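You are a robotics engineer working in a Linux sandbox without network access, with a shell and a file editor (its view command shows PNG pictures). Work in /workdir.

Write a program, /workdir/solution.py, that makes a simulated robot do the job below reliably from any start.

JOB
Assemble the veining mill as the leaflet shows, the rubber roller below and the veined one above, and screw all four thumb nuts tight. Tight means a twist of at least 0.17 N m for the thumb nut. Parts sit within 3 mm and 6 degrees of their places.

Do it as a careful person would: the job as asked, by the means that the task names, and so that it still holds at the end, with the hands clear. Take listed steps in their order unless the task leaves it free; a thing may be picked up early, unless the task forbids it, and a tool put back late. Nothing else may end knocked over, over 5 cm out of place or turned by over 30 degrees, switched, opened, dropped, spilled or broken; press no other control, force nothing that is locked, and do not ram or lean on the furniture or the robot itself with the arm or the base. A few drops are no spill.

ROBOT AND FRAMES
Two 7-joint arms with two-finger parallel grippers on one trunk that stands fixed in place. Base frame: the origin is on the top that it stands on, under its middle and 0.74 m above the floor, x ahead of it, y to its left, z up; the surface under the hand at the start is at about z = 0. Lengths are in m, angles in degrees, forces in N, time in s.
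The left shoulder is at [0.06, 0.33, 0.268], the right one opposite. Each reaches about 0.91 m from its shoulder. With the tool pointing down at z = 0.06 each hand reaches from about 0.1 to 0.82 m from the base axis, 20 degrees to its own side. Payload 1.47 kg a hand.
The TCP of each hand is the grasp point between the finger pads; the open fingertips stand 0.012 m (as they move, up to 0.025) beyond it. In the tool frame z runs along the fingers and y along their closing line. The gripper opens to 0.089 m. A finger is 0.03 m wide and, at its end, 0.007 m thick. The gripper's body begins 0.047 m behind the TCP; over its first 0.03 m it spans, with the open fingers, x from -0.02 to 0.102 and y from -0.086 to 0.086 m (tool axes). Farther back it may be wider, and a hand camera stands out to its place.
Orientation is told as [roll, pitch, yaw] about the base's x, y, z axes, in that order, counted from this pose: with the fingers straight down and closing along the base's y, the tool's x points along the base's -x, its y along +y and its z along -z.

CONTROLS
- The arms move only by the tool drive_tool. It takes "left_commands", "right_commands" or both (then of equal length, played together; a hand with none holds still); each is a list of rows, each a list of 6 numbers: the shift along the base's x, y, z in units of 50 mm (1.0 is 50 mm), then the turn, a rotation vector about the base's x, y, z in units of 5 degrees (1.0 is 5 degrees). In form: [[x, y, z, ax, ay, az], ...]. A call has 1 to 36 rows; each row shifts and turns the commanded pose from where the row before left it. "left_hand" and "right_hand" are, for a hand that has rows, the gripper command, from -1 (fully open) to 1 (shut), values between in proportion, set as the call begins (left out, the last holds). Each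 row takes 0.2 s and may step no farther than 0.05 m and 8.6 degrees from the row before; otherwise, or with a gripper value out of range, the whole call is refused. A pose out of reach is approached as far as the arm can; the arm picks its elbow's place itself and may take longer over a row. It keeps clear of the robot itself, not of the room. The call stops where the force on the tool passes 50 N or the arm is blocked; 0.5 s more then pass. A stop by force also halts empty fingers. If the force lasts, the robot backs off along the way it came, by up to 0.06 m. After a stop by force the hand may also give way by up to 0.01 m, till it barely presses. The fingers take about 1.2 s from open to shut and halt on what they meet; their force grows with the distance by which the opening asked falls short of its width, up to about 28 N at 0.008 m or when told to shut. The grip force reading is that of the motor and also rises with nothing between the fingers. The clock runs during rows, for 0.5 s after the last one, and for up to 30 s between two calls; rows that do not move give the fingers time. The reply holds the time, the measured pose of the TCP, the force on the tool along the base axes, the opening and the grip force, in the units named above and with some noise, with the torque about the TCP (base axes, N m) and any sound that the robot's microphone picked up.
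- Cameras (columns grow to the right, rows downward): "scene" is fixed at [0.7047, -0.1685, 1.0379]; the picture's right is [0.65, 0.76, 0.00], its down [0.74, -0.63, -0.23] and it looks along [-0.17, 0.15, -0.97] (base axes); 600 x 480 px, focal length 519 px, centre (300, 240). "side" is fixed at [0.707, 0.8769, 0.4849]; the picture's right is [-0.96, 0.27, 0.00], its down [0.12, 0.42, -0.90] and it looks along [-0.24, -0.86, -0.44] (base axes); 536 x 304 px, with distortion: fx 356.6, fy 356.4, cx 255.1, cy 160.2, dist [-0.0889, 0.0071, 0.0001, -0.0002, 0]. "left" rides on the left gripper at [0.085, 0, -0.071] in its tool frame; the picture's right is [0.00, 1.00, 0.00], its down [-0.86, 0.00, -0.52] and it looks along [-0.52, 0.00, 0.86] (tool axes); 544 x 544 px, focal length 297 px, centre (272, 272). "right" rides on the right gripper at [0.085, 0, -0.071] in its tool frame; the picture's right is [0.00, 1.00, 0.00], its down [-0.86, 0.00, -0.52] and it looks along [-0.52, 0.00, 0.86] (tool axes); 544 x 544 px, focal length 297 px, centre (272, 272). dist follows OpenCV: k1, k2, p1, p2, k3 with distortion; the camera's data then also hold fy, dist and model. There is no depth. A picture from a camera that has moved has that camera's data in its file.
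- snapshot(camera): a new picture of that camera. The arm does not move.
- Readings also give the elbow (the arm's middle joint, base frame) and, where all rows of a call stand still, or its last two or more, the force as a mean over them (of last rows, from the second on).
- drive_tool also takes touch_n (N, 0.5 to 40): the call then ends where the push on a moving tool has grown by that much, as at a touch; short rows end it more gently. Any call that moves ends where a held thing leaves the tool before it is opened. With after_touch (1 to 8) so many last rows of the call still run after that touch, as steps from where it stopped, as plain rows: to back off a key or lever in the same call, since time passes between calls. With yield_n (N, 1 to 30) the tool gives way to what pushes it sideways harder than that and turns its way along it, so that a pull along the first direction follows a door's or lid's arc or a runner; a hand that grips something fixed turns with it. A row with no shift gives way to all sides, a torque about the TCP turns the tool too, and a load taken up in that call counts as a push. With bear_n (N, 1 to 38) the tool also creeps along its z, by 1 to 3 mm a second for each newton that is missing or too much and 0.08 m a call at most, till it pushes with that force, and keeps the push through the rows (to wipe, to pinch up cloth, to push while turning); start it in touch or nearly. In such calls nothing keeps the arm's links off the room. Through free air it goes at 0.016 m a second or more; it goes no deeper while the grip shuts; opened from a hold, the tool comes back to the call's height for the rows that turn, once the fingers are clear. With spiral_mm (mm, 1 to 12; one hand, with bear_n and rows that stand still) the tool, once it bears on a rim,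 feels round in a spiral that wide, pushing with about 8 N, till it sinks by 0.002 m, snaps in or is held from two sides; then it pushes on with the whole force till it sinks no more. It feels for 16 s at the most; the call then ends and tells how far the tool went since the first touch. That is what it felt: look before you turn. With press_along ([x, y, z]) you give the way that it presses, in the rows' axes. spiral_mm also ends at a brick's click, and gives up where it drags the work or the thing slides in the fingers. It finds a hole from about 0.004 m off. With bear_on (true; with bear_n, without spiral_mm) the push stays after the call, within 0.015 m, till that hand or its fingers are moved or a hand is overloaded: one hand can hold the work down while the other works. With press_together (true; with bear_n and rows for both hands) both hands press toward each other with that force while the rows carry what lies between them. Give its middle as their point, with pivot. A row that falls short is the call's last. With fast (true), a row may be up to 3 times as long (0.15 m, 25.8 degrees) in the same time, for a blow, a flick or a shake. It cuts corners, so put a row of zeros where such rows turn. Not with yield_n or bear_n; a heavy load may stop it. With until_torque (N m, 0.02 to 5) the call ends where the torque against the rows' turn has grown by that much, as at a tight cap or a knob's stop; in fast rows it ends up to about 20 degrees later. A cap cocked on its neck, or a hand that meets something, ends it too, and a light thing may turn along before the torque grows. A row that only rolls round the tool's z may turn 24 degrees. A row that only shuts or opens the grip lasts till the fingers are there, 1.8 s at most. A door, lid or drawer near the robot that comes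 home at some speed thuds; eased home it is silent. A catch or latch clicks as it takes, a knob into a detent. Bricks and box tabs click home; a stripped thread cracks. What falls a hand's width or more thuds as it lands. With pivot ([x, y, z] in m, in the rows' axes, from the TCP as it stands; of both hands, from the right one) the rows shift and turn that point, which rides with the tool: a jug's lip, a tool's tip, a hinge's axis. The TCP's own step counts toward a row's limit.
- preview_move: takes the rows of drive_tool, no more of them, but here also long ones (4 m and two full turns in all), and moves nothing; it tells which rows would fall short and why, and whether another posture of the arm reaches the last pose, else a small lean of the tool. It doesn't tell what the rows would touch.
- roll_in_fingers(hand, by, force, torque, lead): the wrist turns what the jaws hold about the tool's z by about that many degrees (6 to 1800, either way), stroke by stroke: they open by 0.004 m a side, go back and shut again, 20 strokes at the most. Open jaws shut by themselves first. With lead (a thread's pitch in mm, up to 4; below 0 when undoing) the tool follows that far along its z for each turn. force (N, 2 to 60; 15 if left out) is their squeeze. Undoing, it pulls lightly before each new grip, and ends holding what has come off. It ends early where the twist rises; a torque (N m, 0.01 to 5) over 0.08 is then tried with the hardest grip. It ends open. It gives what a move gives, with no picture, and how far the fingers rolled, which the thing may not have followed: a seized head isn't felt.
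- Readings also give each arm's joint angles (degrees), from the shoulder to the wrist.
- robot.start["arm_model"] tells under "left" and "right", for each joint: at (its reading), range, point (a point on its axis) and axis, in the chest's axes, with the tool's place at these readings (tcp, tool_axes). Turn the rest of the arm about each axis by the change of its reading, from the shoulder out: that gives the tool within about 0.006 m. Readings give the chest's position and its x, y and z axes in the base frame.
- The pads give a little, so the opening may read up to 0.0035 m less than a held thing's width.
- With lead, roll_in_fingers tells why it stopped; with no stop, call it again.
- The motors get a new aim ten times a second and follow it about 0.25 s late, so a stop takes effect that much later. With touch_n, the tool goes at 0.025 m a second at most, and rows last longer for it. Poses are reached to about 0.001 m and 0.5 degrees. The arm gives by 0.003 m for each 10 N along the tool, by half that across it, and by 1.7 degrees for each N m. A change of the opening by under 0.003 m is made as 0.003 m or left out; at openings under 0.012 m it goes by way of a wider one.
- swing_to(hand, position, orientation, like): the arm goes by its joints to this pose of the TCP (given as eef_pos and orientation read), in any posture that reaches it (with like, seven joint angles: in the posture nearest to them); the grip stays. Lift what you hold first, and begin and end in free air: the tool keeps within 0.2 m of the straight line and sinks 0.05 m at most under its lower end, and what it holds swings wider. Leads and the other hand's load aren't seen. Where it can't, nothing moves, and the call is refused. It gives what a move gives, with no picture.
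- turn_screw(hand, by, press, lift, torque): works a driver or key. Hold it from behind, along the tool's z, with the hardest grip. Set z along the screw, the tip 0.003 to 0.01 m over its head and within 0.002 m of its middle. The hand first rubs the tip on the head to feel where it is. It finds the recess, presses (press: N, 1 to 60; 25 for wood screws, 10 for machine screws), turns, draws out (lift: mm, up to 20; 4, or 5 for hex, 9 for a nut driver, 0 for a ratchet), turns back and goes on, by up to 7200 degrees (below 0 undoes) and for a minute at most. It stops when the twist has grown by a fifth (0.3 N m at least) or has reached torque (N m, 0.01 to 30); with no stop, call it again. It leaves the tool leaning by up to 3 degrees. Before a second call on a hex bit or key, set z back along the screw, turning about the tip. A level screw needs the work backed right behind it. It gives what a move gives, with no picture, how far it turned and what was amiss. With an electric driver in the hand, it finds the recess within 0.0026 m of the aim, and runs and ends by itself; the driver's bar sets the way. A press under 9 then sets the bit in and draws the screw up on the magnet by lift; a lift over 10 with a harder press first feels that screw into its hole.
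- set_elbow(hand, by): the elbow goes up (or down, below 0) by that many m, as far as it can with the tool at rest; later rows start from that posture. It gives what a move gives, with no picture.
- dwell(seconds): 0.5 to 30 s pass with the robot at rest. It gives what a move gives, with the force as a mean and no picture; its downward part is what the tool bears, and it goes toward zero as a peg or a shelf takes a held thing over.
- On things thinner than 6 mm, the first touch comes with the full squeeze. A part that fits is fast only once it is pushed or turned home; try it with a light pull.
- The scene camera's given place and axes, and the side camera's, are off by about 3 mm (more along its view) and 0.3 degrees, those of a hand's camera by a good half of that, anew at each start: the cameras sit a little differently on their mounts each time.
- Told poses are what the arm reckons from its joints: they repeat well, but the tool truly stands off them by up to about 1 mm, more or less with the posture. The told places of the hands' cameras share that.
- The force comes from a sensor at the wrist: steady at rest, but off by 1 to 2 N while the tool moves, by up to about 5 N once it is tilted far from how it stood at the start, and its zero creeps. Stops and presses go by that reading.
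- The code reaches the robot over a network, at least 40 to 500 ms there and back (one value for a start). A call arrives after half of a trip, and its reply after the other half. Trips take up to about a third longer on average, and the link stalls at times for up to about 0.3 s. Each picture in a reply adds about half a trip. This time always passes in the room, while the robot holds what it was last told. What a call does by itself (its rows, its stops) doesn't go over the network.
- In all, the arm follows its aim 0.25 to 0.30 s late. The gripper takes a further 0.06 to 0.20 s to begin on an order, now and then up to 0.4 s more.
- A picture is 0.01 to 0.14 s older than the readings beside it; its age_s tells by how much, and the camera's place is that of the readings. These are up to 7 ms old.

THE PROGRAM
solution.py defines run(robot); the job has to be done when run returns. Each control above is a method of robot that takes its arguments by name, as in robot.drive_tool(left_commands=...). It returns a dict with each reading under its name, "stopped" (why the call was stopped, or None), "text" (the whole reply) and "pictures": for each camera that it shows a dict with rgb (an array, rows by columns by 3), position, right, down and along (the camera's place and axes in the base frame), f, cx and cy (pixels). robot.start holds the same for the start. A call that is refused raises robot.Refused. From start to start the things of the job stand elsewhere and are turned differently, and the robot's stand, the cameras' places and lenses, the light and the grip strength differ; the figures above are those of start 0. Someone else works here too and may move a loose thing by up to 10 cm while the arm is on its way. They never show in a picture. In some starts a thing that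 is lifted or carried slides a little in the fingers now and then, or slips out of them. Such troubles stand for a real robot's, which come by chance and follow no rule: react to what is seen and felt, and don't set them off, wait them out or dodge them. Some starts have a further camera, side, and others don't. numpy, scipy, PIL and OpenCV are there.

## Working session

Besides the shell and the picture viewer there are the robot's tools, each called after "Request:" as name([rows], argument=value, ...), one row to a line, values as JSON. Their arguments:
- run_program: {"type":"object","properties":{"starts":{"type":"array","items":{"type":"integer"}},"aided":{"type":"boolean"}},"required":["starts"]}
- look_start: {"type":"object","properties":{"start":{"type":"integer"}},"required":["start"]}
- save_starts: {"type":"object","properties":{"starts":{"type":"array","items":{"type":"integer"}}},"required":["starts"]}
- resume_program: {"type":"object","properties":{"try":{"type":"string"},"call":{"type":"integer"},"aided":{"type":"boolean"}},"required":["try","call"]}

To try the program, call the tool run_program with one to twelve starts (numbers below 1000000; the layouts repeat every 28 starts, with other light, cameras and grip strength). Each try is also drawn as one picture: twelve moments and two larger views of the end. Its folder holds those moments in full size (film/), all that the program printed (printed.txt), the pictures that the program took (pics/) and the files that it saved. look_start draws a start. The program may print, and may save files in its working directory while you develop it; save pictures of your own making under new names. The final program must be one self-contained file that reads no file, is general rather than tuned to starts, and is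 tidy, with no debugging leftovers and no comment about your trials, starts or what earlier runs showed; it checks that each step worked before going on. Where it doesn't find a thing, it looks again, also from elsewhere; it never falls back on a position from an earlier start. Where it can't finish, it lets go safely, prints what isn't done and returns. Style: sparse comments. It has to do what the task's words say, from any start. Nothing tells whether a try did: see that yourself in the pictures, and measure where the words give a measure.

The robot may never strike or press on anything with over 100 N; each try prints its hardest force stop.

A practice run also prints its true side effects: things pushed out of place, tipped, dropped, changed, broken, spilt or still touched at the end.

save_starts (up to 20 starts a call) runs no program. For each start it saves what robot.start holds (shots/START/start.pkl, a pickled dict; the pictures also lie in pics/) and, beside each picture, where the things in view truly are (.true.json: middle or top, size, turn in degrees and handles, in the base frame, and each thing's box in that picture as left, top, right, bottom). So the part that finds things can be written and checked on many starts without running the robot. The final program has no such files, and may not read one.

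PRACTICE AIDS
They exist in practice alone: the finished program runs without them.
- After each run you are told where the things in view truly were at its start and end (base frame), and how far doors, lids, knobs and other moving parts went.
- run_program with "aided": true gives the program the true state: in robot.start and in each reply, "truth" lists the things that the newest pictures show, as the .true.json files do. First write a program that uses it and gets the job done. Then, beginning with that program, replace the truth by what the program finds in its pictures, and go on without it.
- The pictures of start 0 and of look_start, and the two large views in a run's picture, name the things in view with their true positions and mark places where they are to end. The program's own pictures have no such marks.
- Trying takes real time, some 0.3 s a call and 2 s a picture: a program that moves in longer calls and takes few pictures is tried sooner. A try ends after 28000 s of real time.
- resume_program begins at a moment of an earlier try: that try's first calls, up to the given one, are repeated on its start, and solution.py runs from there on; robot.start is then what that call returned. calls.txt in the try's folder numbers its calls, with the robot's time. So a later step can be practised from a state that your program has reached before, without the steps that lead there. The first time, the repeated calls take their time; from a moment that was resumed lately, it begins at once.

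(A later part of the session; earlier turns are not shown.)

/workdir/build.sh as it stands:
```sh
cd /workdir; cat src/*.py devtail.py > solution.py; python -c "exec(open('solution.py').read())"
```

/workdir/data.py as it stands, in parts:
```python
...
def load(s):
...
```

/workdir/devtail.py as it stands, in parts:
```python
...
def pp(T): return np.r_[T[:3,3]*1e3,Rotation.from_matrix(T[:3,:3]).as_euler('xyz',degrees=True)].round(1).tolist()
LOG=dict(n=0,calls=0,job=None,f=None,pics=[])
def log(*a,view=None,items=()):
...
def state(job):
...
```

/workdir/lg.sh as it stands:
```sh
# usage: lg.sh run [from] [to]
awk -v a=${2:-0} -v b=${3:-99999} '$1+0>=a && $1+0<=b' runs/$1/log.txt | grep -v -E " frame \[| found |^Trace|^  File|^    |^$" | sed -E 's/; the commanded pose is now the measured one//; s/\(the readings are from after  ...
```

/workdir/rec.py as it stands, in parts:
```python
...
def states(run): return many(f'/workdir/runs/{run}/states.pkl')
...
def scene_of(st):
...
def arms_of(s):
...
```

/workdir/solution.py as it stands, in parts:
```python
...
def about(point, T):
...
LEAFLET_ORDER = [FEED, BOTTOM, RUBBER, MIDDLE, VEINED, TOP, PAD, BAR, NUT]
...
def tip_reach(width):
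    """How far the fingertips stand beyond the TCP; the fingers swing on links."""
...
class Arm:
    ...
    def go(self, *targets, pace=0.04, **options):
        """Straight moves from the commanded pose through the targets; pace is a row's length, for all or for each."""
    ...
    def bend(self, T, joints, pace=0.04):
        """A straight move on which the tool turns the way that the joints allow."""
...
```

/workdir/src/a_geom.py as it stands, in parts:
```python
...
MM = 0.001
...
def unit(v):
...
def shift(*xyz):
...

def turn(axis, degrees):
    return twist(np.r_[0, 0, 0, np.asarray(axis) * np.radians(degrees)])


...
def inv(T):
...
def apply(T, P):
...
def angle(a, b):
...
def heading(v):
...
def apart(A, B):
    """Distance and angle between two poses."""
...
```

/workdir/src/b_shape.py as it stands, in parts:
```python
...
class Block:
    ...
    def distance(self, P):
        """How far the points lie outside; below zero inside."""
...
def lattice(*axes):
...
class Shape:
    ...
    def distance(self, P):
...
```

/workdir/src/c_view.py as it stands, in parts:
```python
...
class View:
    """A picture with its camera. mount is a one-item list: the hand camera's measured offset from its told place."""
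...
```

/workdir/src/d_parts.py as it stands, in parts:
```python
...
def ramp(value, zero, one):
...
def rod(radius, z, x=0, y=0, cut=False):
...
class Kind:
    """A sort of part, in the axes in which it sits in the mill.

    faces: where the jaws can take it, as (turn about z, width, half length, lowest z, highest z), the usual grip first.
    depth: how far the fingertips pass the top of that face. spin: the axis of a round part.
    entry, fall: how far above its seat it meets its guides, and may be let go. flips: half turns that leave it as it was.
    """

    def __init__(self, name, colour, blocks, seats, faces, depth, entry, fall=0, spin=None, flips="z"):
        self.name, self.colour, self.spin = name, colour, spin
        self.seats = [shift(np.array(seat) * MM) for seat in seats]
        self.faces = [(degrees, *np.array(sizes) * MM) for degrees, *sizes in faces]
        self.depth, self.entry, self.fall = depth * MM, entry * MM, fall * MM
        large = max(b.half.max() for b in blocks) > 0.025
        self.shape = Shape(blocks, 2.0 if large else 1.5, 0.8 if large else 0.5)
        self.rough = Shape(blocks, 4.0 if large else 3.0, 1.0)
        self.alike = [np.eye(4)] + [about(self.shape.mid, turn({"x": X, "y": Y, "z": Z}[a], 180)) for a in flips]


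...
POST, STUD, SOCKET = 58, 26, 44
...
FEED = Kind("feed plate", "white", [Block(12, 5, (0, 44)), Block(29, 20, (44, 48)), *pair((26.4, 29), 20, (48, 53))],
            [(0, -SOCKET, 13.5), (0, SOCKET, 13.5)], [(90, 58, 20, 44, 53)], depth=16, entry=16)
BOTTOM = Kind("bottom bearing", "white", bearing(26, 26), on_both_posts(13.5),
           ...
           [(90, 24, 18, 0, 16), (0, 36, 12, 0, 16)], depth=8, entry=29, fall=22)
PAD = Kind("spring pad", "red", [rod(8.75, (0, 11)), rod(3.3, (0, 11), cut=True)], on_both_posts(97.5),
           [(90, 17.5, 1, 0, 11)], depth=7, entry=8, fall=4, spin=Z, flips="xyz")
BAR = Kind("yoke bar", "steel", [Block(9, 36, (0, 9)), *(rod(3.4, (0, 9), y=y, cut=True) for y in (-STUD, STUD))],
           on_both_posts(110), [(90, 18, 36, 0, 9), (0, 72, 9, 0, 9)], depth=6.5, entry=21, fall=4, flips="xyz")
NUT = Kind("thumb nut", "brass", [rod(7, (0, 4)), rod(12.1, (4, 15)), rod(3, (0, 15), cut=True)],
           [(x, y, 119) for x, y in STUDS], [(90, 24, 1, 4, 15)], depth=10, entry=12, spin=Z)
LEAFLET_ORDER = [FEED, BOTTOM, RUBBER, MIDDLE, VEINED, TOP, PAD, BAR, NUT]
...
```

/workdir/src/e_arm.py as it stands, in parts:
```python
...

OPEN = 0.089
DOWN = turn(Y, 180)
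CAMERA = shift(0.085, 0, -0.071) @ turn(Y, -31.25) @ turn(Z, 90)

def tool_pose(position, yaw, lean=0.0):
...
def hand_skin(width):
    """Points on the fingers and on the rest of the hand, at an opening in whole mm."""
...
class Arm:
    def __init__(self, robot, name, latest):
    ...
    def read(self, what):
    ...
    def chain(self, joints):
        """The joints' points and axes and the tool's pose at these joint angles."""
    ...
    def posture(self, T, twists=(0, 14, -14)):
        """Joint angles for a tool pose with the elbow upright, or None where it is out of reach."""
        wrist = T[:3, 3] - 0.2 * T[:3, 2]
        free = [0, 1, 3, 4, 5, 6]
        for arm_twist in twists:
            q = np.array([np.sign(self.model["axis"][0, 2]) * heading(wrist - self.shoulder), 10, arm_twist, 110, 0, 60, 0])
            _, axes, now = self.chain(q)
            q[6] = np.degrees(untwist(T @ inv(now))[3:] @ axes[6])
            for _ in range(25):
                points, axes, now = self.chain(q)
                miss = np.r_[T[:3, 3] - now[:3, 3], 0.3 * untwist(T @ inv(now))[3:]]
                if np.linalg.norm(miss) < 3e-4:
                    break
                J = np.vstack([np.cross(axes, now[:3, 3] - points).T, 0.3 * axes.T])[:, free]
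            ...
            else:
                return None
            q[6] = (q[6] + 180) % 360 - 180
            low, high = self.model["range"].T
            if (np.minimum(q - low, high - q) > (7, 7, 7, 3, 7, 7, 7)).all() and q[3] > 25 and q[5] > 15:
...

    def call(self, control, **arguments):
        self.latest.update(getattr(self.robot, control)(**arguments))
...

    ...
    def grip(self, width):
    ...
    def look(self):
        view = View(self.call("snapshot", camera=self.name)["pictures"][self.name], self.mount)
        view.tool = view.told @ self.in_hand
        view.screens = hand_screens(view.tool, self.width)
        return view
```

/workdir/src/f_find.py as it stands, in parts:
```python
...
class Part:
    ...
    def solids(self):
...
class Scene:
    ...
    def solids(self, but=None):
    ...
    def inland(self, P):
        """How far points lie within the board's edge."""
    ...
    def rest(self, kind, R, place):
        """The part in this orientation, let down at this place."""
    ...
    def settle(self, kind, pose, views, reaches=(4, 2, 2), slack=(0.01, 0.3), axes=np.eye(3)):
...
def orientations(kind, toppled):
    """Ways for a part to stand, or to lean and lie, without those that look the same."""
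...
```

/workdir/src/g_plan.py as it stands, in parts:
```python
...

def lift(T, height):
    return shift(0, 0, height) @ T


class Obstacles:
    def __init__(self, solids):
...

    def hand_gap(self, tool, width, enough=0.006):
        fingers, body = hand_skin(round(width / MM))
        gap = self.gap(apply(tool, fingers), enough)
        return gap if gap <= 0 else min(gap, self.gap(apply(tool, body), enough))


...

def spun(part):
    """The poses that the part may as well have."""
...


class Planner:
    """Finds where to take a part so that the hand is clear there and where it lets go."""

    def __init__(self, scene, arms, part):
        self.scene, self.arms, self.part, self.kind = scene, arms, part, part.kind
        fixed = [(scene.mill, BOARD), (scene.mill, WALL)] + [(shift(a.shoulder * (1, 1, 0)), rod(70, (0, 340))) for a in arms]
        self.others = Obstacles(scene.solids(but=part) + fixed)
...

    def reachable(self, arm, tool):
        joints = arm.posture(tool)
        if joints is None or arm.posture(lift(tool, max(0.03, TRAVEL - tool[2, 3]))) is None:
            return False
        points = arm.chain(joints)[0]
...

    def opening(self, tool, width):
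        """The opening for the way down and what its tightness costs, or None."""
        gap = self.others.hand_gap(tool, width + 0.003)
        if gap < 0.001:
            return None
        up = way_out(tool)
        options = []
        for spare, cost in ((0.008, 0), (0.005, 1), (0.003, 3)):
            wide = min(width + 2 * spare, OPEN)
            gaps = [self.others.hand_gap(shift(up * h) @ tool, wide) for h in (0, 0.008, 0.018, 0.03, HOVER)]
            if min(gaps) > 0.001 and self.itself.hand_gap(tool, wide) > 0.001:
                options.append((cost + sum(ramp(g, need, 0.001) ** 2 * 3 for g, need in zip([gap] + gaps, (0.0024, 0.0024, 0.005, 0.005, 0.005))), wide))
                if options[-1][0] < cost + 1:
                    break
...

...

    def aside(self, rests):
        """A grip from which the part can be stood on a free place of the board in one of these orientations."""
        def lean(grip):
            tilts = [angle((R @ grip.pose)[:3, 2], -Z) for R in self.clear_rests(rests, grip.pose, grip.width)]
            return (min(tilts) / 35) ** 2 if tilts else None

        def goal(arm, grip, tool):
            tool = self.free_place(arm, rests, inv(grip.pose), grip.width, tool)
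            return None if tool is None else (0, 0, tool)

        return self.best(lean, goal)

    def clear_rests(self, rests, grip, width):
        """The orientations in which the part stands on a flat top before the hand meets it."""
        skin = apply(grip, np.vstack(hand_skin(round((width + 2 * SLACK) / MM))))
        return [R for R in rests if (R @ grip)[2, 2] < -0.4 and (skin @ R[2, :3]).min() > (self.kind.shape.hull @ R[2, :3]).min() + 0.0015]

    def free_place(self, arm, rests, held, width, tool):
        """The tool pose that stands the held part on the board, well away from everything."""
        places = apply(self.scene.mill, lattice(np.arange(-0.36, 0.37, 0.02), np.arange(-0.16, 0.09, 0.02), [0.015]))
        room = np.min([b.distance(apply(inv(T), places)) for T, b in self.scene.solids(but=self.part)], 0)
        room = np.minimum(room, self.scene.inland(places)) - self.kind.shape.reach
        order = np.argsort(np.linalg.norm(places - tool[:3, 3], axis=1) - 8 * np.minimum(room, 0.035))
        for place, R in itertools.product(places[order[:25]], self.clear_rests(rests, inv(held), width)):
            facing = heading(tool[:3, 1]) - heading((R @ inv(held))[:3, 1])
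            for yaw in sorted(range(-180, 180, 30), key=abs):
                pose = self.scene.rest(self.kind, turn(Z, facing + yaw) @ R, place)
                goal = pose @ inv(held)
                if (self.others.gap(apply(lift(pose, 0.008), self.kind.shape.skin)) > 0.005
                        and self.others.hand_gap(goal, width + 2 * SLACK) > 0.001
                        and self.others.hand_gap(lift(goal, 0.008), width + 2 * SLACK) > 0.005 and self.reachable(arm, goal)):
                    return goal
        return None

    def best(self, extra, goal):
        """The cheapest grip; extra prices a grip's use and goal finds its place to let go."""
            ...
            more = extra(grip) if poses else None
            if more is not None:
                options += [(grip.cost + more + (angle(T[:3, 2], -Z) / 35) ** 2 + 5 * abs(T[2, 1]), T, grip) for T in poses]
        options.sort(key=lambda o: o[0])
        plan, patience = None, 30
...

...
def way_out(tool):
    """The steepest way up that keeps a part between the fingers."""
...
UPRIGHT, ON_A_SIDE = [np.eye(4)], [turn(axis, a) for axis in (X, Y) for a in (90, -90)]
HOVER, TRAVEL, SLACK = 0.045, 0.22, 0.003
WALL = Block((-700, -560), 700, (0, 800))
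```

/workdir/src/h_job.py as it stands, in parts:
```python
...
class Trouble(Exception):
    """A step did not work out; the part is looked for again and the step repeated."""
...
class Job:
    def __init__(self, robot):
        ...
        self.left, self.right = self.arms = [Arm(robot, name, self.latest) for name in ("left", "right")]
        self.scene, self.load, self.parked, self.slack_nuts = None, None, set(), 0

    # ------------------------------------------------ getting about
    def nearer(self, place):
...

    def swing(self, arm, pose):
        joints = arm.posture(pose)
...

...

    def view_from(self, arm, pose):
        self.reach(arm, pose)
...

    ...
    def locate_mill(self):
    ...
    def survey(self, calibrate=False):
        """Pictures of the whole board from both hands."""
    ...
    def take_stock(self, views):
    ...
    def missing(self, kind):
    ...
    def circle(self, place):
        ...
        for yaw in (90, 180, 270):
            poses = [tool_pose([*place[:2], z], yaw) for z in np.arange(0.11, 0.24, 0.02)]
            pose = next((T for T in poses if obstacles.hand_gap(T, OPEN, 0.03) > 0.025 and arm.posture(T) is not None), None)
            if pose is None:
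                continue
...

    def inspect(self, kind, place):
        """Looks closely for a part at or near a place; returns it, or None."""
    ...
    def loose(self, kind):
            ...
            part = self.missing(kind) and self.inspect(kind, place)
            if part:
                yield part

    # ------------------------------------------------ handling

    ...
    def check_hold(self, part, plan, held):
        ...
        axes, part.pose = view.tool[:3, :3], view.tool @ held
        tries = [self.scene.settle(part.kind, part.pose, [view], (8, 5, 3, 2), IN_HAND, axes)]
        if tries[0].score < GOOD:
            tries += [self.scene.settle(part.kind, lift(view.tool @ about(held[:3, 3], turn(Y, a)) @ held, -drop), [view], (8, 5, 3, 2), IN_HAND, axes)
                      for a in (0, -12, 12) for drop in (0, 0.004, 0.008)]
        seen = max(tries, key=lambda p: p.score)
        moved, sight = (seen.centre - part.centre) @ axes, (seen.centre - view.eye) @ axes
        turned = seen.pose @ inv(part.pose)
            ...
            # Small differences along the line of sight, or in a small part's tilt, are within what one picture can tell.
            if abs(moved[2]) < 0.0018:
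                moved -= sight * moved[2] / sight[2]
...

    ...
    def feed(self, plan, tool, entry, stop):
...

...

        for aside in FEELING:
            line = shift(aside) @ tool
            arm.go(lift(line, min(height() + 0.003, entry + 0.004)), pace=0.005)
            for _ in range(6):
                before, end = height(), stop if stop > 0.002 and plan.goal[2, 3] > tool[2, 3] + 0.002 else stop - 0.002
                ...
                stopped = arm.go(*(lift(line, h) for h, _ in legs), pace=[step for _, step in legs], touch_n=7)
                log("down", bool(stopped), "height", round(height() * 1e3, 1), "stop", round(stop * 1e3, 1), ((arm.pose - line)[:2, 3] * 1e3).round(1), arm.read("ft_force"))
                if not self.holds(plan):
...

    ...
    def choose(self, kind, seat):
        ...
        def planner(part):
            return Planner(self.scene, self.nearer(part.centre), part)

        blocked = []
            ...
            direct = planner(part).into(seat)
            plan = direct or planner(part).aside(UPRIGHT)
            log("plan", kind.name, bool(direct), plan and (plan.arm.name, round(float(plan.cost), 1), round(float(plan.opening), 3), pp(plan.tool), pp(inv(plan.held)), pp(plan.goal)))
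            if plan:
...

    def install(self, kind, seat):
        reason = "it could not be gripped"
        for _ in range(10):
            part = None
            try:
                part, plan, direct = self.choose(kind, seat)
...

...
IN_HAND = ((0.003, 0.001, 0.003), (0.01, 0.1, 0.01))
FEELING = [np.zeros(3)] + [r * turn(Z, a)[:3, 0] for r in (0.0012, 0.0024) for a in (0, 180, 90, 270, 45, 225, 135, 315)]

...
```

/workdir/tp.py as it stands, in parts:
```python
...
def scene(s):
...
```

```bash
cd /workdir && sh build.sh && cat > t.py <<'E'
from rec import *
L,R=arms_of(1)
print(L.model['range'], L.shoulder, R.shoulder)
for z in (0.03,0.06,0.1,0.14,0.18,0.22,0.26,0.32):
    row=[]
    for r in (0.18,0.2,0.22,0.24,0.26,0.28,0.3,0.34):
        q=L.posture(tool_pose([0.06+r,0.33,z],180))
        row.append('   -  ' if q is None else f'{q[1]:4.0f}/{q[3]:3.0f}')
    print(z,*row)
for a in (L,R):
    q=a.posture(tool_pose([0.36, a.shoulder[1] * (1.25 if a is L else 1), 0.32], 180)); print(q, a.chain(q)[0][3])
import json,glob
for s in range(28):
    d=json.load(open(f'shots/{s}/pics/'+[f for f in os.listdir(f'shots/{s}/pics') if 'scene' in f and 'true' in f][0]))
    if s==0: print(d if isinstance(d,dict) and len(str(d))<600 else str(d)[:900])
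    break
E
OMP_NUM_THREADS=1 python t.py; W=200 sh lg.sh 019_start21 | head -60
```

```text
[[-175.  175.]
 [-116.  118.]
 [-175.  175.]
 [  -3.  181.]
 [-175.  175.]
 [ -95.  178.]
 [-175.  175.]] [0.06  0.33  0.268] [ 0.06  -0.33   0.268]
0.03    -      -      -    -18/175  -13/171   -9/167   -6/164    1/156
0.06    -      -    -34/178  -27/174  -22/171  -17/167  -13/163   -5/155
0.1    -      -    -43/175  -37/172  -31/168  -26/165  -21/161  -12/154
0.14  -65/176  -57/174  -50/171  -43/168  -37/165  -32/161  -27/158  -18/151
0.18  -66/170  -59/168  -53/165  -47/163  -41/160  -36/157  -31/154  -22/147
0.22  -66/164  -60/162  -54/159  -49/157  -44/154  -39/152  -34/149  -25/142
0.26  -64/156  -59/155  -54/153  -49/151  -44/148  -40/146  -35/143  -27/137
0.32  -61/145  -56/144  -52/142  -48/140  -44/138  -39/136  -35/133  -27/128
[-15.393  -32.9394   0.     131.7184  -0.0047  81.2244 -15.3877] [-0.0511  0.2994  0.5424]
[ -0.0191 -35.182    0.     133.186    0.0034  81.9943  -0.0246] [-0.0659 -0.3299  0.5378]
{'time_s': 0.0, 'things': [{'name': 'feed plate', 'centre': [0.475, -0.294, 0.036], 'size': [0.058, 0.04, 0.053], 'yaw': 54.0, 'tilt': 0, 'foot_top_z': [0.009, 0.062], 'box': [156, 296, 188, 320]}, {'name': 'bottom bearing', 'centre': [0.613, 0.19, 0.022], 'size': [0.024, 0.036, 0.026], 'yaw': -36.0, 'tilt': 0, 'foot_top_z': [0.009, 0.035], 'box': [396, 199, 417, 215]}, {'name': 'middle bearing', 'centre': [0.368, 0.407, 0.03], 'size': [0.024, 0.036, 0.042], 'yaw': 125.0, 'tilt': 0, 'foot_top_z': [0.009, 0.051], 'box': [393, 51, 414, 72]}, {'name': 'top bearing', 'centre': [0.327, 0.062, 0.02], 'size': [0.024, 0.036, 0.022], 'yaw': 36.0, 'tilt': 0, 'foot_top_z': [0.009, 0.031], 'box': [261, 135, 277, 156]}, {'name': 'spring pad', 'centre': [0.522, 0.117, 0.015], 'size':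 [0.017, 0.017, 0.011], 'yaw': -145.0, 'tilt': 0, 'foot_top_z': [0.009, 0.02], 'box': [345, 193, 354, 202]}, {'name': 'y
 32 48.0 calib right [425.7,20.2,9,-0,0,90.1] [2,-0.8,2.3,-0,-0.1,-0] 0.5355627210056102 
 63 83.8 calib left [425.4,20.2,9,-0,0,89.9] [0.2,0.8,1.4,-0.2,-0.1,0] 0.5415268356339484 
 63 83.8 ===== feed plate [ 0. -44. 14.] 
 63 83.8 plan feed plate True ('right',1,0.074,[546.2,-52.8,68.8,180,5,34.9],[-0,-5,59.8,-180,5,-90],[474.4,20.1,82.3,180,5,-0.1]) 
 68 123.3 hover [-0.0003 0.0007 -0. ] 0.2 0.4 <o001>
 70 129.2 gripped 0.058 24.9 [-0.3,0.2,-0.8,-0,0.1,-0.2] [-0.3 0. 0.2] 
 74 134.4 in hand [-0,-0.3,0.2] [-3.39 0.16 1.95] 0.38 <o002>
 76 138.1 down True height 13.5 stop 0.0 [-0.9 0.3] [-1.1 0. 0.1] 
 78 140.6 down True height 13.0 stop 0.0 [-0.2 -0.2] [-0.8 -0.6 0.2] 
 80 143.1 down True height 12.7 stop 0.0 [-0.3 -0.2] [-0.9 -0.5 0.4] 
 82 146.5 down False height -1.0 stop 0.0 [-0.4 0. ] [-0.9 -0.4 2.5] 
 85 148.8 seated [0.2,-0.7,-0.3,-0.1,0.2,-0] 0.7 <o003>
 85 148.8 ===== feed plate [ 0. 44. 14.] 
 85 148.8 plan feed plate True ('left',1,0.074,[540.3,118,68.8,-180,-5,-21.9],[0,5,59.8,-180,-5,-90],[376.4,20.2,82.3,180,-5,-0.1]) 
 90 158.2 hover [-0.0009 -0. -0. ] 0.3 0.35 <o004>
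 92 163.9 gripped 0.058 24.6 [-0.2,-0.3,0,0,0.1,-0.2] [-0.1 0.1 0. ] 
 93 165.6 STOP stopped in row 4 (left hand): the held thing left the tool 
 93 165.6 carry stopped in row 4 (left hand): the held thing left the tool [539,118.2,214.2,180,-5.1,-21.5] 0.0208 
 93 165.6 trouble the arm was stopped on its way 
 104 180.5 inspect feed plate [0.5296 0.1288 0.0213] 70 0.43 
 104 180.5 plan feed plate True ('left',15.1,0.068,[508.5,133,38.3,-179.8,-60.4,-11.3],[-0,-8.8,52.4,-180,10,-90],[372.6,20.2,74.9,-180,10,179.9]) 
 107 197.9 STOP stopped in row 4 (left hand): the force on the tool passed its limit at 50 N 
 107 197.9 trouble the arm did not get there (stopped in row 4 (left hand): the force on the tool passed its limit at 50 N ) 
 117 214.3 inspect feed plate [0.5295 0.1289 0.0217] 70 0.41 
 117 214.3 plan feed plate True ('left',15,0.068,[508.5,133,38.7,-179.8,-60.3,-11.3],[-0,-8.8,52.4,-180,10,-90],[372.6,20.2,74.9,-180,10,179.9]) 
 120 231.4 STOP stopped in row 4 (left hand): the force on the tool passed its limit at 50 N 
 120 231.4 trouble the arm did not get there (stopped in row 4 (left hand): the force on the tool passed its limit at 50 N ) 
 130 248.0 inspect feed plate [0.5294 0.129 0.0219] 71 0.34 
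 130 248.0 plan feed plate True ('left',15.9,0.068,[510.1,132.8,42.3,179.7,-60.7,-10.5],[-0,-12.8,51.7,-180,10,-90],[368.7,20.2,74.2,-180,10,179.9]) 
 133 266.8 STOP stopped in row 4 (left hand): the force on the tool passed its limit at 50 N 
 133 266.8 trouble the arm did not get there (stopped in row 4 (left hand): the force on the tool passed its limit at 50 N ) 
 143 283.5 inspect feed plate [0.5294 0.1291 0.0219] 70 0.4 
 143 283.5 plan feed plate True ('left',15.8,0.068,[508.4,133.1,39,-179.5,-60.2,-11.6],[-0,-8.8,52.4,-180,10,-90],[372.6,20.2,74.9,-180,10,179.9]) 
 146 300.6 STOP stopped in row 4 (left hand): the force on the tool passed its limit at 50 N 
 146 300.6 trouble the arm did not get there (stopped in row 4 (left hand): the force on the tool passed its limit at 50 N ) 
 156 317.4 inspect feed plate [0.5295 0.129 0.0218] 70 0.41 
 156 317.4 plan feed plate True ('left',14.8,0.068,[508.5,133,38.9,-179.9,-60.2,-11.2],[-0,-8.8,52.4,-180,10,-90],[372.6,20.2,74.9,-180,10,179.9]) 
 159 334.9 STOP stopped in row 4 (left hand): the force on the tool passed its limit at 50 N 
 159 334.9 trouble the arm did not get there (stopped in row 4 (left hand): the force on the tool passed its limit at 50 N ) 
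 169 351.2 inspect feed plate [0.5295 0.129 0.0217] 70 0.36 
 169 351.2 plan feed plate True ('left',16.7,0.068,[508.4,133.2,38.7,-179.8,-60.5,-11.5],[-0,-8.8,52.4,-180,10,-90],[372.6,20.2,74.9,-180,10,179.9]) 
 172 369.6 STOP stopped in row 4 (left hand): the force on the tool passed its limit at 50 N 
 172 369.6 trouble the arm did not get there (stopped in row 4 (left hand): the force on the tool passed its limit at 50 N ) 
 182 386.1 inspect feed plate [0.5297 0.1291 0.0221] 70 0.43 
 182 386.1 plan feed plate True ('left',14.9,0.068,[508.6,133.2,39.1,-179.5,-60.5,-11.6],[-0,-8.8,52.4,-180,10,-90],[372.6,20.2,74.9,-180,10,179.9]) 
 185 403.4 STOP stopped in row 4 (left hand): the force on the tool passed its limit at 50 N 
 185 403.4 trouble the arm did not get there (stopped in row 4 (left hand): the force on the tool passed its limit at 50 N ) 
 195 419.8 inspect feed plate [0.5293 0.1291 0.0219] 70 0.35 
 195 419.8 plan feed plate True ('left',16.3,0.068,[508.2,133.2,38.9,-179.8,-60.4,-11.3],[-0,-8.8,52.4,-180,10,-90],[372.6,20.2,74.9,-180,10,179.9]) 
 198 437.9 STOP stopped in row 4 (left hand): the force on the tool passed its limit at 50 N 
 198 437.9 trouble the arm did not get there (stopped in row 4 (left hand): the force on the tool passed its limit at 50 N ) 
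 208 454.2 inspect feed plate [0.5294 0.1289 0.0217] 70 0.39 
 208 454.2 plan feed plate True ('left',15.9,0.068,[508.3,133.1,38.7,-179.7,-60.5,-11.4],[-0,-8.8,52.4,-180,10,-90],[372.6,20.2,74.9,-180,10,179.9]) 
 211 471.6 STOP stopped in row 4 (left hand): the force on the tool passed its limit at 50 N 
 211 471.6 trouble the arm did not get there (stopped in row 4 (left hand): the force on the tool passed its limit at 50 N ) 
 213 476.9 END ['1 x feed plate not fitted','2 x bottom bearing not fitted','1 x rubber roller not fitted','2 x middle bearing not fitted','1 x veined roller not fitted','2 x top bearing not fitted','
 213 476.9 Traceback (most recent call last):
<run_path>.Trouble: a feed plate could not be fitted: the arm did not get there (stopped in row 4 (left hand): the force on the tool passed its limit at 50 N )
 
```

```bash
cd /workdir && cat > t.py <<'E'
from rec import *
st=states('019_start21')[-1]; sc=scene_of(st); L,R=arms_of(21)
T=shift(0.5085,0.133,0.0383); T[:3,:3]=Rotation.from_euler('xyz',[-179.8,-60.4,-11.3],degrees=True).as_matrix()
part=[p for p in sc.parts if p.kind is FEED and not p.seated][0]
ob=Obstacles(sc.solids(but=part))
f,b=hand_skin(68)
for h in (0,0.02,0.045,0.06,0.08,0.1,0.12,0.14): print(h, ob.gap(apply(lift(T,h),f),0.05), ob.gap(apply(lift(T,h),b),0.05))
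E
OMP_NUM_THREADS=1 python t.py; grep -n "^10[5-8] \|^ *10[5-8] " runs/019_start21/calls.txt | cut -c1-400; ls runs/019_start21 | head -20; sed -n 100,110p runs/019_start21/calls.txt | cut -c1-300
```

```text
0 0.003351322755483848 0.0024704713980486744
0.02 0.003351325909210471 0.0024704801580583287
0.045 0.0033513298513967752 0.002470491108070403
0.06 0.003351332216723525 0.0024704976780776247
0.08 0.00765733663637513 0.009646942344026755
0.1 0.01294972413296006 0.012441456615503029
0.12 0.026567898017830962 0.02563394550064977
0.14 0.04294309524091971 0.04426520621374189
105:105 192.8 s drive_tool
106:106 196.3 s swing_to
107:107 197.9 s drive_tool
108:108 199.2 s drive_tool
calls.txt
film
film.png
log.txt
o001.jpg
o002.jpg
o003.jpg
o004.jpg
pics
printed.txt
solution.py
states.pkl
views.pkl
100 175.7 s swing_to
101 177.0 s drive_tool
102 177.1 s snapshot
103 180.5 s drive_tool
104 180.6 s snapshot
105 192.8 s drive_tool
106 196.3 s swing_to
107 197.9 s drive_tool
108 199.2 s drive_tool
109 204.2 s swing_to
110 205.5 s drive_tool
```

```bash
cd /workdir && ls -l --time-style=full-iso runs/012_*/solution.py runs/012_*/printed.txt runs/019_*/solution.py runs/019_*/printed.txt runs/019_*/log.txt | awk '{print $7,$9}'; tail -n1 runs/012_*/calls.txt runs/019_*/calls.txt | grep -v '^$' | paste - -; cat runs/016_start9/printed.txt | cut -c1-260 | head -60
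```

```text
04:30:11.413932510 runs/012_start28/printed.txt
04:30:11.013591573 runs/012_start28/solution.py
04:30:10.716379431 runs/012_start30/printed.txt
04:30:10.249017019 runs/012_start30/solution.py
04:30:11.203709072 runs/012_start31/printed.txt
04:30:10.844083404 runs/012_start31/solution.py
04:30:28.027552959 runs/012_start32/printed.txt
04:30:27.656370951 runs/012_start32/solution.py
04:30:26.873312732 runs/012_start35/printed.txt
04:30:26.500111020 runs/012_start35/solution.py
04:30:27.495664721 runs/012_start40/printed.txt
04:30:27.058858247 runs/012_start40/solution.py
04:30:28.748628146 runs/012_start49/printed.txt
04:30:28.399431087 runs/012_start49/solution.py
04:30:11.088258159 runs/012_start55/printed.txt
04:30:10.701312141 runs/012_start55/solution.py
07:08:53.629660196 runs/019_start1/log.txt
07:08:53.629660196 runs/019_start1/printed.txt
06:46:51.250943361 runs/019_start1/solution.py
06:54:54.233629517 runs/019_start21/log.txt
06:54:54.233629517 runs/019_start21/printed.txt
06:46:50.344764455 runs/019_start21/solution.py
07:01:35.141644170 runs/019_start3/log.txt
07:01:35.141644170 runs/019_start3/printed.txt
06:46:51.092233371 runs/019_start3/solution.py
07:02:24.853645987 runs/019_start7/log.txt
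07:02:24.853645987 runs/019_start7/printed.txt
06:46:50.817879237 runs/019_start7/solution.py
==> runs/012_start28/calls.txt <==	84 106.2 s snapshot
==> runs/012_start30/calls.txt <==	92 102.0 s snapshot
==> runs/012_start31/calls.txt <==	93 110.3 s snapshot
==> runs/012_start32/calls.txt <==	108 129.3 s snapshot
==> runs/012_start35/calls.txt <==	92 104.8 s snapshot
==> runs/012_start40/calls.txt <==	93 142.9 s snapshot
==> runs/012_start49/calls.txt <==	100 137.6 s snapshot
==> runs/012_start55/calls.txt <==	92 115.9 s snapshot
==> runs/019_start1/calls.txt <==	630 1193.8 s swing_to
==> runs/019_start21/calls.txt <==	213 476.9 s swing_to
==> runs/019_start3/calls.txt <==	508 829.3 s swing_to
==> runs/019_start7/calls.txt <==	528 887.5 s swing_to
```

```bash
cd /workdir && mkdir -p bak && cp -r src bak/src_019 && python - <<'E'
import re
def sub(f,a,b,n=1):
    s=open(f).read(); assert s.count(a)>=1,(f,a); assert n!=1 or s.count(a)==1,(f,a,s.count(a)); open(f,'w').write(s.replace(a,b))
f='src/e_arm.py'
sub(f,"OPEN = 0.089\n","OPEN = 0.089\nELBOW_BACK = -0.105  # a wall stands behind the robot\n")
sub(f,"""            q[6] = (q[6] + 180) % 360 - 180
""","""            if points[3, 0] < ELBOW_BACK:
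                return None
            q[6] = (q[6] + 180) % 360 - 180
""")
sub(f,"""    def call(self, control""","""    def above(self, T, height):
        \"\"\"The pose at this height at least, as far out from the shoulder as the arm needs there; or None.\"\"\"
        raised, away = lift(T, max(0, height - T[2, 3])), unit((T[:3, 3] - self.shoulder) * (1, 1, 0))
        poses = (shift(away * out) @ raised for out in (0, 0.025, 0.05, 0.08))
        return next((P for P in poses if self.posture(P) is not None), None)

    def call(self, control""")
sub(f,"""        view = View(self.call("snapshot", camera=self.name)["pictures"][self.name], self.mount)
        view.tool = view.told @ self.in_hand
""","""        \"\"\"A picture at rest, with the camera placed by the same readings that the moves go by.\"\"\"
        self.call("dwell", seconds=0.5)
        view = View(self.call("snapshot", camera=self.name)["pictures"][self.name], self.mount)
        view.told[:3, 3] += (self.pose - view.told @ self.in_hand)[:3, 3]
        view.tool = view.told @ self.in_hand
""")
f='src/a_geom.py'
sub(f,"def turn(axis","def lift(T, height):\n    return shift(0, 0, height) @ T\n\n\ndef turn(axis")
f='src/d_parts.py'
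sub(f,"""flips: half turns that leave it as it was.
""","""flips: half turns that leave it as it was.
    sway: the tilt from which it rights itself on a flat top.
""")
sub(f,"""fall=0, spin=None, flips="z"):
        self.name, self.colour, self.spin = name, colour, spin""","""fall=0, spin=None, flips="z", sway=12):
        self.name, self.colour, self.spin, self.sway = name, colour, spin, sway""")
sub(f,"""[(0, -SOCKET, 13.5), (0, SOCKET, 13.5)], [(90, 58, 20, 44, 53)], depth=16, entry=16)""",
"""[(0, -SOCKET, 13.5), (0, SOCKET, 13.5)], [(90, 58, 20, 44, 53), (0, 40, 29, 44, 48), (90, 24, 5, 0, 44), (0, 10, 12, 0, 44)],
            depth=16, entry=16, sway=0)""")
sub(f,"rod(8.75, (0, 11))","rod(8.55, (0, 11))")
sub(f,"""[(90, 17.5, 1, 0, 11)], depth=7, entry=8, fall=4, spin=Z, flips="xyz")""","""[(90, 17.2, 1, 0, 11)], depth=7, entry=8, fall=4, spin=Z, flips="xyz", sway=36)""")
sub(f,"""depth=6.5, entry=21, fall=4, flips="xyz")""","""depth=6.5, entry=21, fall=4, flips="xyz", sway=36)""")
sub(f,"rod(12.1, (4, 15))","rod(11.9, (4, 15))")
sub(f,"depth=10, entry=12, spin=Z)","depth=10, entry=12, spin=Z, sway=24)")
f='src/g_plan.py'
sub(f,"""def lift(T, height):
    return shift(0, 0, height) @ T


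""","")
sub(f,"""    def hand_gap(self, tool, width, enough=0.006):
        fingers, body = hand_skin(round(width / MM))
        gap = self.gap(apply(tool, fingers), enough)
        return gap if gap <= 0 else min(gap, self.gap(apply(tool, body), enough))
""","""    def hand_gap(self, tool, width, enough=0.006, spare=0.0):
        \"\"\"How far the hand stays from them, with so much to spare behind the fingers.\"\"\"
        fingers, body = hand_skin(round(width / MM))
        gap = self.gap(apply(tool, fingers), enough)
        return gap if gap <= 0 else min(gap, self.gap(apply(tool, body), enough + spare) - spare)
""")
sub(f,"""    def __init__(self, scene, arms, part):
        self.scene, self.arms, self.part, self.kind = scene, arms, part, part.kind
""","""    def __init__(self, scene, arms, part, failed=()):
        self.scene, self.arms, self.part, self.kind, self.failed = scene, arms, part, part.kind, failed
""")
sub(f,"""        if joints is None or arm.posture(lift(tool, max(0.03, TRAVEL - tool[2, 3]))) is None:
""","""        if joints is None or arm.posture(lift(tool, HOVER)) is None or arm.above(tool, TRAVEL) is None:
""")
sub(f,"""        gap = self.others.hand_gap(tool, width + 0.003)
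        if gap < 0.001:
            return None
        up = way_out(tool)
        options = []
        for spare, cost in ((0.008, 0), (0.005, 1), (0.003, 3)):
            wide = min(width + 2 * spare, OPEN)
            gaps = [self.others.hand_gap(shift(up * h) @ tool, wide) for h in (0, 0.008, 0.018, 0.03, HOVER)]
            if min(gaps) > 0.001 and self.itself.hand_gap(tool, wide) > 0.001:
                options.append((cost + sum(ramp(g, need, 0.001) ** 2 * 3 for g, need in zip([gap] + gaps, (0.0024, 0.0024, 0.005, 0.005, 0.005))), wide))
""","""        gap = self.others.hand_gap(tool, width + 0.003, spare=SPARE)
        if gap < 0.001:
            return None
        way = [shift(way_out(tool) * h) @ tool for h in (0, 0.008, 0.018, 0.03, HOVER)]
        way += [lift(way[-1], h) for h in (0.025, 0.05, 0.08)]
        options = []
        for extra, cost in ((0.016, 0), (0.01, 1), (0.006, 3)):
            wide = min(width + extra, OPEN)
            gaps = list(itertools.takewhile(lambda g: g > 0.001, (self.others.hand_gap(T, wide, spare=SPARE) for T in way)))
            if len(gaps) == len(way) and self.itself.hand_gap(tool, wide) > 0.001:
                tight = ramp(np.array([gap, *gaps[:3], min(gaps[3:])]), np.array([0.0024, 0.0024, 0.005, 0.005, 0.005]), 0.001)
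                options.append((cost + 3 * tight @ tight, wide))
""")
s=open(f).read()
a=s.index("    def aside(self"); b=s.index("    def best(self")
s=s[:a]+'''    def aside(self, rests):
        """A grip from which the part can be put on a free place of the board in one of these orientations."""
        def cost(grip):
            return min((option[0] for option in endings(self.kind, rests, grip)), default=None)

        def goal(arm, grip, tool):
            tool = self.free_place(arm, endings(self.kind, rests, grip), grip, tool)
            return None if tool is None else (0, 0, tool)

        return self.best(cost, goal)

    @functools.cached_property
    def places(self):
        """Places on the board, the roomy and near ones first."""
        places = apply(self.scene.mill, lattice(np.arange(-0.36, 0.37, 0.02), np.arange(-0.16, 0.09, 0.02), [0.015]))
        room = np.min([b.distance(apply(inv(T), places)) for T, b in self.scene.solids(but=self.part)], 0)
        room = np.minimum(room, self.scene.inland(places)) - self.kind.shape.reach
        cramped = ramp(np.min([np.linalg.norm((places - a.shoulder)[:, :2], axis=1) for a in self.arms], 0), 0.36, 0.26)
        return places[np.argsort(np.linalg.norm(places - self.part.centre, axis=1) - 8 * np.minimum(room, 0.045) + 0.2 * cramped)[:25]]

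    def free_place(self, arm, endings, grip, tool):
        """The tool pose at which to put the held part down, well away from everything."""
        for (_, R, drop), place in itertools.product(sorted(endings, key=lambda e: e[0]), self.places):
            facing = heading(tool[:3, 1]) - heading((R @ grip.pose)[:3, 1])
            for yaw in sorted(range(-180, 180, 30), key=abs):
                pose = lift(self.scene.rest(self.kind, turn(Z, facing + yaw) @ R, place), drop)
                goal, wide = pose @ grip.pose, grip.width + 2 * SLACK
                if (self.others.gap(apply(lift(pose, 0.008), self.kind.shape.skin)) > 0.005
                        and self.others.hand_gap(goal, wide) > 0.0005
                        and all(self.others.hand_gap(lift(goal, h), wide, spare=SPARE) > 0.005 for h in (0.01, 0.04, 0.08))
                        and self.reachable(arm, goal)):
                    return goal
        return None

'''+s[b:]
s=s.replace('''def spun(part):''','''def endings(kind, rests, grip):
    """Ways to let a part go on a flat top so that it ends in one of the orientations: cost, turn and drop."""
    found, skin = [], np.vstack(hand_skin(round((grip.width + 2 * SLACK) / MM)))
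    for R in rests:
        along = (R @ grip.pose)[:3, 2]
        lean = angle(along, -Z)
        for tilt in range(0, (kind.sway if len(rests) == 1 else 24) + 1, 12):
            if 0 <= lean - tilt < 66:
                T = turn(unit(np.cross(along, -Z)), tilt) @ R
                tool = T @ grip.pose
                drop = max(0, (kind.shape.hull @ T[2, :3]).min() + 0.0015 - (skin @ tool[2, :3]).min() - tool[2, 3])
                if drop < 0.004:
                    found.append((((lean - tilt) / 35) ** 2 + (tilt / 18) ** 2 + drop / 0.0015, T, drop))
    return found


def spun(part):''')
s=s.replace('''            if more is not None:
                options += [(grip.cost + more + (angle(T[:3, 2], -Z) / 35) ** 2 + 5 * abs(T[2, 1]), T, grip) for T in poses]
''','''            if more is not None:
                options += [(grip.cost + more + self.risk(T), T, grip) for T in poses]
''')
s=s.replace('''    def best(self''','''    def risk(self, tool):
        """What it costs that the hand leans, or comes as it did in a try that failed."""
        repeats = sum(np.dot(apart(tool, T), (1 / 0.015, 1 / 25)) < 1 for T in self.failed)
        return (angle(tool[:3, 2], -Z) / 35) ** 2 + 5 * abs(tool[2, 1]) + 4 * repeats

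    def best(self''')
s=s.replace("HOVER, TRAVEL, SLACK = 0.045, 0.22, 0.003","HOVER, TRAVEL, SLACK, SPARE = 0.045, 0.22, 0.003, 0.004")
open(f,'w').write(s)
E
cat tf.py | head -30; python - <<'E'
import json,glob,os
for s in range(28):
    T={}
    for f in glob.glob(f'/workdir/shots/{s}/pics/*.true.json'):
        for t in json.load(open(f))['things']: T[(t['name'],tuple(t['centre']))]=t
    print(s,len(T),[(t['name'],t['centre'],t['tilt']) for t in T.values() if t.get('tilt',0)>5])
E
```

```text
from data import *
from tools_truth import truth
Q=1
ORDER=[VEINED,RUBBER,FEED,MIDDLE,PAD,TOP,NUT,BOTTOM,BAR]
def tilt(p): return min(angle((p.pose@S)[:3,2],Z) for S in p.kind.alike) if p.kind.spin is not X else abs(90-angle(p.pose[:3,0],Z))
if __name__=='__main__':
  for s in map(int,sys.argv[1:]):
    V,M,Tr=loadc(s); V=[v for v in V if v.tag[0]!='close']; sc=Scene(MILL0); print('start',s)
    for k in ORDER:
        t=time.time(); got=sc.find(k,V,len(k.seats)); line=f'{k.name:15s} {time.time()-t:4.1f}s '
        for p in got:
            tt=min([t for t in Tr if t['name']==k.name],key=lambda t:np.linalg.norm(p.centre-t['centre'])); d=np.linalg.norm(p.centre-tt['centre'])*1e3
            line+=f'[{p.score:.2f} '+(f'{d:.0f}mm t{tilt(p):.0f}/{tt["tilt"] if k.spin is not X else ""}] ' if d<25 else f'@{p.centre.round(2)} t{tilt(p):.0f}] ')
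        if not Q or min([p.score for p in got]+[1])<0.45 or len(got)<len(k.seats) or max([p.score for p in sc.last if p not in got]+[0])>0.22 or k is BAR: print(line,'rest',[round(float(p.score),2) for p in sc.last if p not in got],flush=True)
0 16 []
1 16 [('top bearing', [0.346, 0.434, 0.017], 20), ('bottom bearing', [0.278, 0.266, 0.02], 23), ('middle bearing', [0.275, 0.339, 0.026], 20), ('yoke bar', [0.298, 0.437, 0.012], 12), ('veined roller', [0.373, -0.303, 0.033], 10), ('thumb nut', [0.455, 0.444, 0.012], 90), ('thumb nut', [0.645, 0.038, 0.009], 19)]
2 16 [('thumb nut', [0.356, 0.444, 0.012], 90)]
3 16 [('spring pad', [0.445, 0.445, 0.008], 90), ('veined roller', [0.428, -0.261, 0.033], 6)]
4 16 [('middle bearing', [0.639, 0.289, 0.026], 20), ('top bearing', [0.536, 0.444, 0.015], 25), ('spring pad', [0.269, 0.379, 0.008], 90), ('rubber roller', [0.592, -0.304, 0.029], 27), ('veined roller', [0.453, -0.166, 0.033], 15)]
5 16 [('top bearing', [0.641, 0.324, 0.019], 23), ('spring pad', [0.364, 0.439, 0.01], 42)]
6 16 []
7 16 [('yoke bar', [0.386, 0.441, 0.009], 90)]
8 16 [('veined roller', [0.473, -0.305, 0.033], 46)]
9 16 []
10 16 [('top bearing', [0.274, 0.362, 0.017], 20)]
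11 16 [('yoke bar', [0.506, 0.437, 0.011], 27), ('yoke bar', [0.284, 0.408, 0.013], 17), ('rubber roller', [0.566, -0.267, 0.029], 23), ('veined roller', [0.382, -0.28, 0.033], 7)]
12 16 [('top bearing', [0.284, 0.281, 0.017], 20), ('thumb nut', [0.404, 0.439, 0.011], 43)]
13 16 []
14 16 [('top bearing', [0.559, 0.432, 0.017], 20), ('rubber roller', [0.609, -0.161, 0.029], 118), ('veined roller', [0.377, -0.255, 0.033], 34)]
15 16 [('middle bearing', [0.277, 0.355, 0.026], 20), ('top bearing', [0.404, 0.435, 0.017], 20), ('yoke bar', [0.514, 0.438, 0.01], 23)]
16 16 [('middle bearing', [0.493, 0.433, 0.026], 20), ('bottom bearing', [0.642, 0.082, 0.02], 22), ('middle bearing', [0.275, 0.334, 0.027], 22), ('rubber roller', [0.608, -0.366, 0.029], 153), ('veined roller', [0.36, -0.261, 0.033], 21)]
17 16 [('top bearing', [0.632, 0.078, 0.017], 20), ('thumb nut', [0.643, 0.347, 0.012], 49)]
18 16 [('thumb nut', [0.649, 0.337, 0.013], 90)]
19 16 [('bottom bearing', [0.603, 0.389, 0.019], 21)]
20 16 [('middle bearing', [0.569, 0.438, 0.026], 20), ('yoke bar', [0.385, 0.433, 0.013], 13)]
21 16 [('top bearing', [0.658, 0.374, 0.012], 90), ('bottom bearing', [0.642, -0.022, 0.02], 24)]
22 16 [('yoke bar', [0.612, 0.442, 0.009], 90), ('bottom bearing', [0.482, 0.445, 0.017], 28), ('top bearing', [0.277, 0.304, 0.017], 20)]
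23 16 [('bottom bearing', [0.47, 0.39, 0.019], 23), ('thumb nut', [0.277, 0.291, 0.011], 45)]
24 16 [('middle bearing', [0.643, 0.353, 0.026], 20), ('spring pad', [0.65, 0.127, 0.008], 90), ('yoke bar', [0.283, 0.408, 0.013], 15)]
25 16 []
26 16 [('thumb nut', [0.645, 0.319, 0.009], 20)]
27 16 [('bottom bearing', [0.543, 0.451, 0.012], 90), ('rubber roller', [0.562, -0.369, 0.029], 99), ('veined roller', [0.392, -0.249, 0.033], 9)]
```

```bash
cd /workdir && python - <<'E'
def sub(f,a,b,n=1):
    s=open(f).read(); assert s.count(a)>=1,(f,a); assert n!=1 or s.count(a)==1,(f,a,s.count(a)); open(f,'w').write(s.replace(a,b))
f='src/h_job.py'
sub(f,"""        self.scene, self.load, self.parked, self.slack_nuts = None, None, set(), 0
""","""        self.scene, self.load, self.parked, self.failed, self.slack_nuts = None, None, set(), [], 0
""")
s=open(f).read()
a=s.index("    def swing(self, arm, pose)"); b=s.index("    def view_from(self")
s=s[:a]+'''    def rise(self, arm, height, **options):
        if arm.aim[2, 3] < height - 0.005:
            top = arm.above(arm.aim, height)
            way = [lift(arm.aim, min(HOVER, height - arm.aim[2, 3])), lift(arm.aim, height - arm.aim[2, 3]) if top is None else top]
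            return arm.go(*way, **options)
        return None

    def swing(self, arm, pose):
        if pose is None:
            raise Trouble("a pose is out of reach")
        self.rise(arm, TRAVEL)
        try:
            return arm.swing(pose, arm.posture(pose))
        except self.robot.Refused:
            return arm.bend(pose, arm.posture(pose))

    def park(self, arm):
        if arm not in self.parked:
            self.swing(arm, tool_pose([0.36, arm.shoulder[1] * (1.25 if arm is self.left else 1), 0.32], 180))
            self.parked.add(arm)

    def pace(self, pose):
        """A hand that leans comes down slowly and stops at a touch."""
        return {"pace": 0.005, "touch_n": 10} if angle(pose[:3, 2], -Z) > 25 else {}

    def reach(self, arm, pose, width=None):
        """Takes the empty hand to a pose by way of free air."""
        self.park(self.arms[arm is self.left])
        self.parked.discard(arm)
        stopped = self.swing(arm, arm.above(pose, TRAVEL))
        if not stopped and (pose[2, 3] < TRAVEL or width is not None):
            stopped = arm.go(pose, width=width, **self.pace(pose))
        if stopped:
            raise Trouble(f"the arm did not get there ({stopped})")

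    def carry(self, plan, pose):
        """Takes the held part over everything to a pose."""
        arm, part = plan.arm, self.load[0]
        below = max(0.03, *(-apply(T @ plan.held, part.kind.shape.hull)[:, 2].min() + T[2, 3] for T in (arm.aim, pose)))
        height = self.scene.mill[2, 3] + 0.145 + below
        high = arm.above(pose, height)
        if high is None:
            raise Trouble("a pose is out of reach")
        stopped = self.rise(arm, height, pace=(0.01, 0.02)) or arm.bend(high, arm.posture(high))
        stopped = stopped or pose[2, 3] < height and arm.go(pose, **self.pace(pose))
        if stopped:
            log("carry", stopped, pp(arm.pose), arm.width)
            raise Trouble("the arm was stopped on its way")

'''+s[b:]
open(f,'w').write(s)
sub(f,"""            poses = [tool_pose([*place[:2], z], yaw) for z in np.arange(0.11, 0.24, 0.02)]
            pose = next((T for T in poses if obstacles.hand_gap(T, OPEN, 0.03) > 0.025 and arm.posture(T) is not None), None)
""","""            poses = (arm.above(tool_pose(place, yaw), z) for z in np.arange(0.11, 0.24, 0.02))
            pose = next((T for T in poses if T is not None and obstacles.hand_gap(T, OPEN, 0.03) > 0.025), None)
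""")
sub(f,"""        tries = [self.scene.settle(part.kind, part.pose, [view], (8, 5, 3, 2), IN_HAND, axes)]
        if tries[0].score < GOOD:
            tries += [self.scene.settle(part.kind, lift(view.tool @ about(held[:3, 3], turn(Y, a)) @ held, -drop), [view], (8, 5, 3, 2), IN_HAND, axes)
                      for a in (0, -12, 12) for drop in (0, 0.004, 0.008)]
        seen = max(tries, key=lambda p: p.score)
""","""        pads, tries = (tip_reach(plan.width) - 0.005) * Z, []
        for drop, degrees in itertools.product((0, 0.004, 0.008), (0, -4, 4, -10, 10)):
            pose = lift(view.tool @ about(pads, turn(Y, degrees)) @ held, -drop)
            seen = self.scene.settle(part.kind, pose, [view], (8, 5, 3, 2), IN_HAND, axes)
            tries.append((seen.score - 3 * drop - 0.003 * abs(degrees), seen))
        seen = max(tries, key=lambda t: t[0])[1]
""")
sub(f,"if abs(moved[2]) < 0.0018:","if abs(moved[2]) < 0.0022:")
sub(f,"""        for aside in FEELING:
            line = shift(aside) @ tool
            arm.go(lift(line, min(height() + 0.003, entry + 0.004)), pace=0.005)
""","""        arm.go(lift(tool, entry + 0.004), pace=0.005, still=1)
        log("lag", ((arm.pose - tool)[:2, 3] * 1e3).round(1))
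        for aside in FEELING + np.r_[np.clip((tool - arm.pose)[:2, 3], -0.001, 0.001), 0]:
            line = shift(aside) @ tool
            arm.go(lift(line, min(height() + 0.003, entry + 0.004)), pace=0.005)
""")
sub(f,"""((arm.pose - line)[:2, 3] * 1e3).round(1), arm.read("ft_force"))""","""((arm.pose - line)[:2, 3] * 1e3).round(1), ((arm.pose - tool)[:2, 3] * 1e3).round(1), arm.read("ft_force"))""")
sub(f,"FEELING = [np.zeros(3)] + [r * turn(Z, a)[:3, 0] for r in (0.0012, 0.0024) for a in (0, 180, 90, 270, 45, 225, 135, 315)]",
"FEELING = np.array([np.zeros(3)] + [r * turn(Z, a)[:3, 0] for r in (0.0012, 0.0024) for a in (0, 180, 90, 270, 45, 225, 135, 315)])")
sub(f,"""            return Planner(self.scene, self.nearer(part.centre), part)
""","""            return Planner(self.scene, self.nearer(part.centre), part, self.failed)
""")
sub(f,"""            plan = direct or planner(part).aside(UPRIGHT)
""","""            awkward = direct is None or angle(direct.tool[:3, 2], -Z) > 40
            plan = awkward and planner(part).aside(UPRIGHT) or direct
""")
sub(f,"""        for _ in range(10):
            part = None
""","""        self.failed = []
        for _ in range(10):
            part = None
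""")
sub(f,"""                if part:
                    part.inspected = False
""","""                if part:
                    part.inspected = False
                    self.failed.append(plan.tool)
""")
E
sh build.sh && cat >> solution.py <<'E'
def main(robot):
    job=LOG['job']=Job(robot)
    job.locate_mill(); job.take_stock(job.survey(calibrate=True))
    with open('states.pkl','ab') as f: pickle.dump(state(job),f)
    for p in list(job.scene.parts):
        if not p.inspected:
            job.scene.parts.remove(p)
            try: job.inspect(p.kind,p.centre)
            except Trouble as t: log('trouble',t)
    with open('states.pkl','ab') as f: pickle.dump(state(job),f)
    print('missing',[(k.name,job.missing(k)) for k in LEAFLET_ORDER if job.missing(k)])
E
```

```text
(no output)
```

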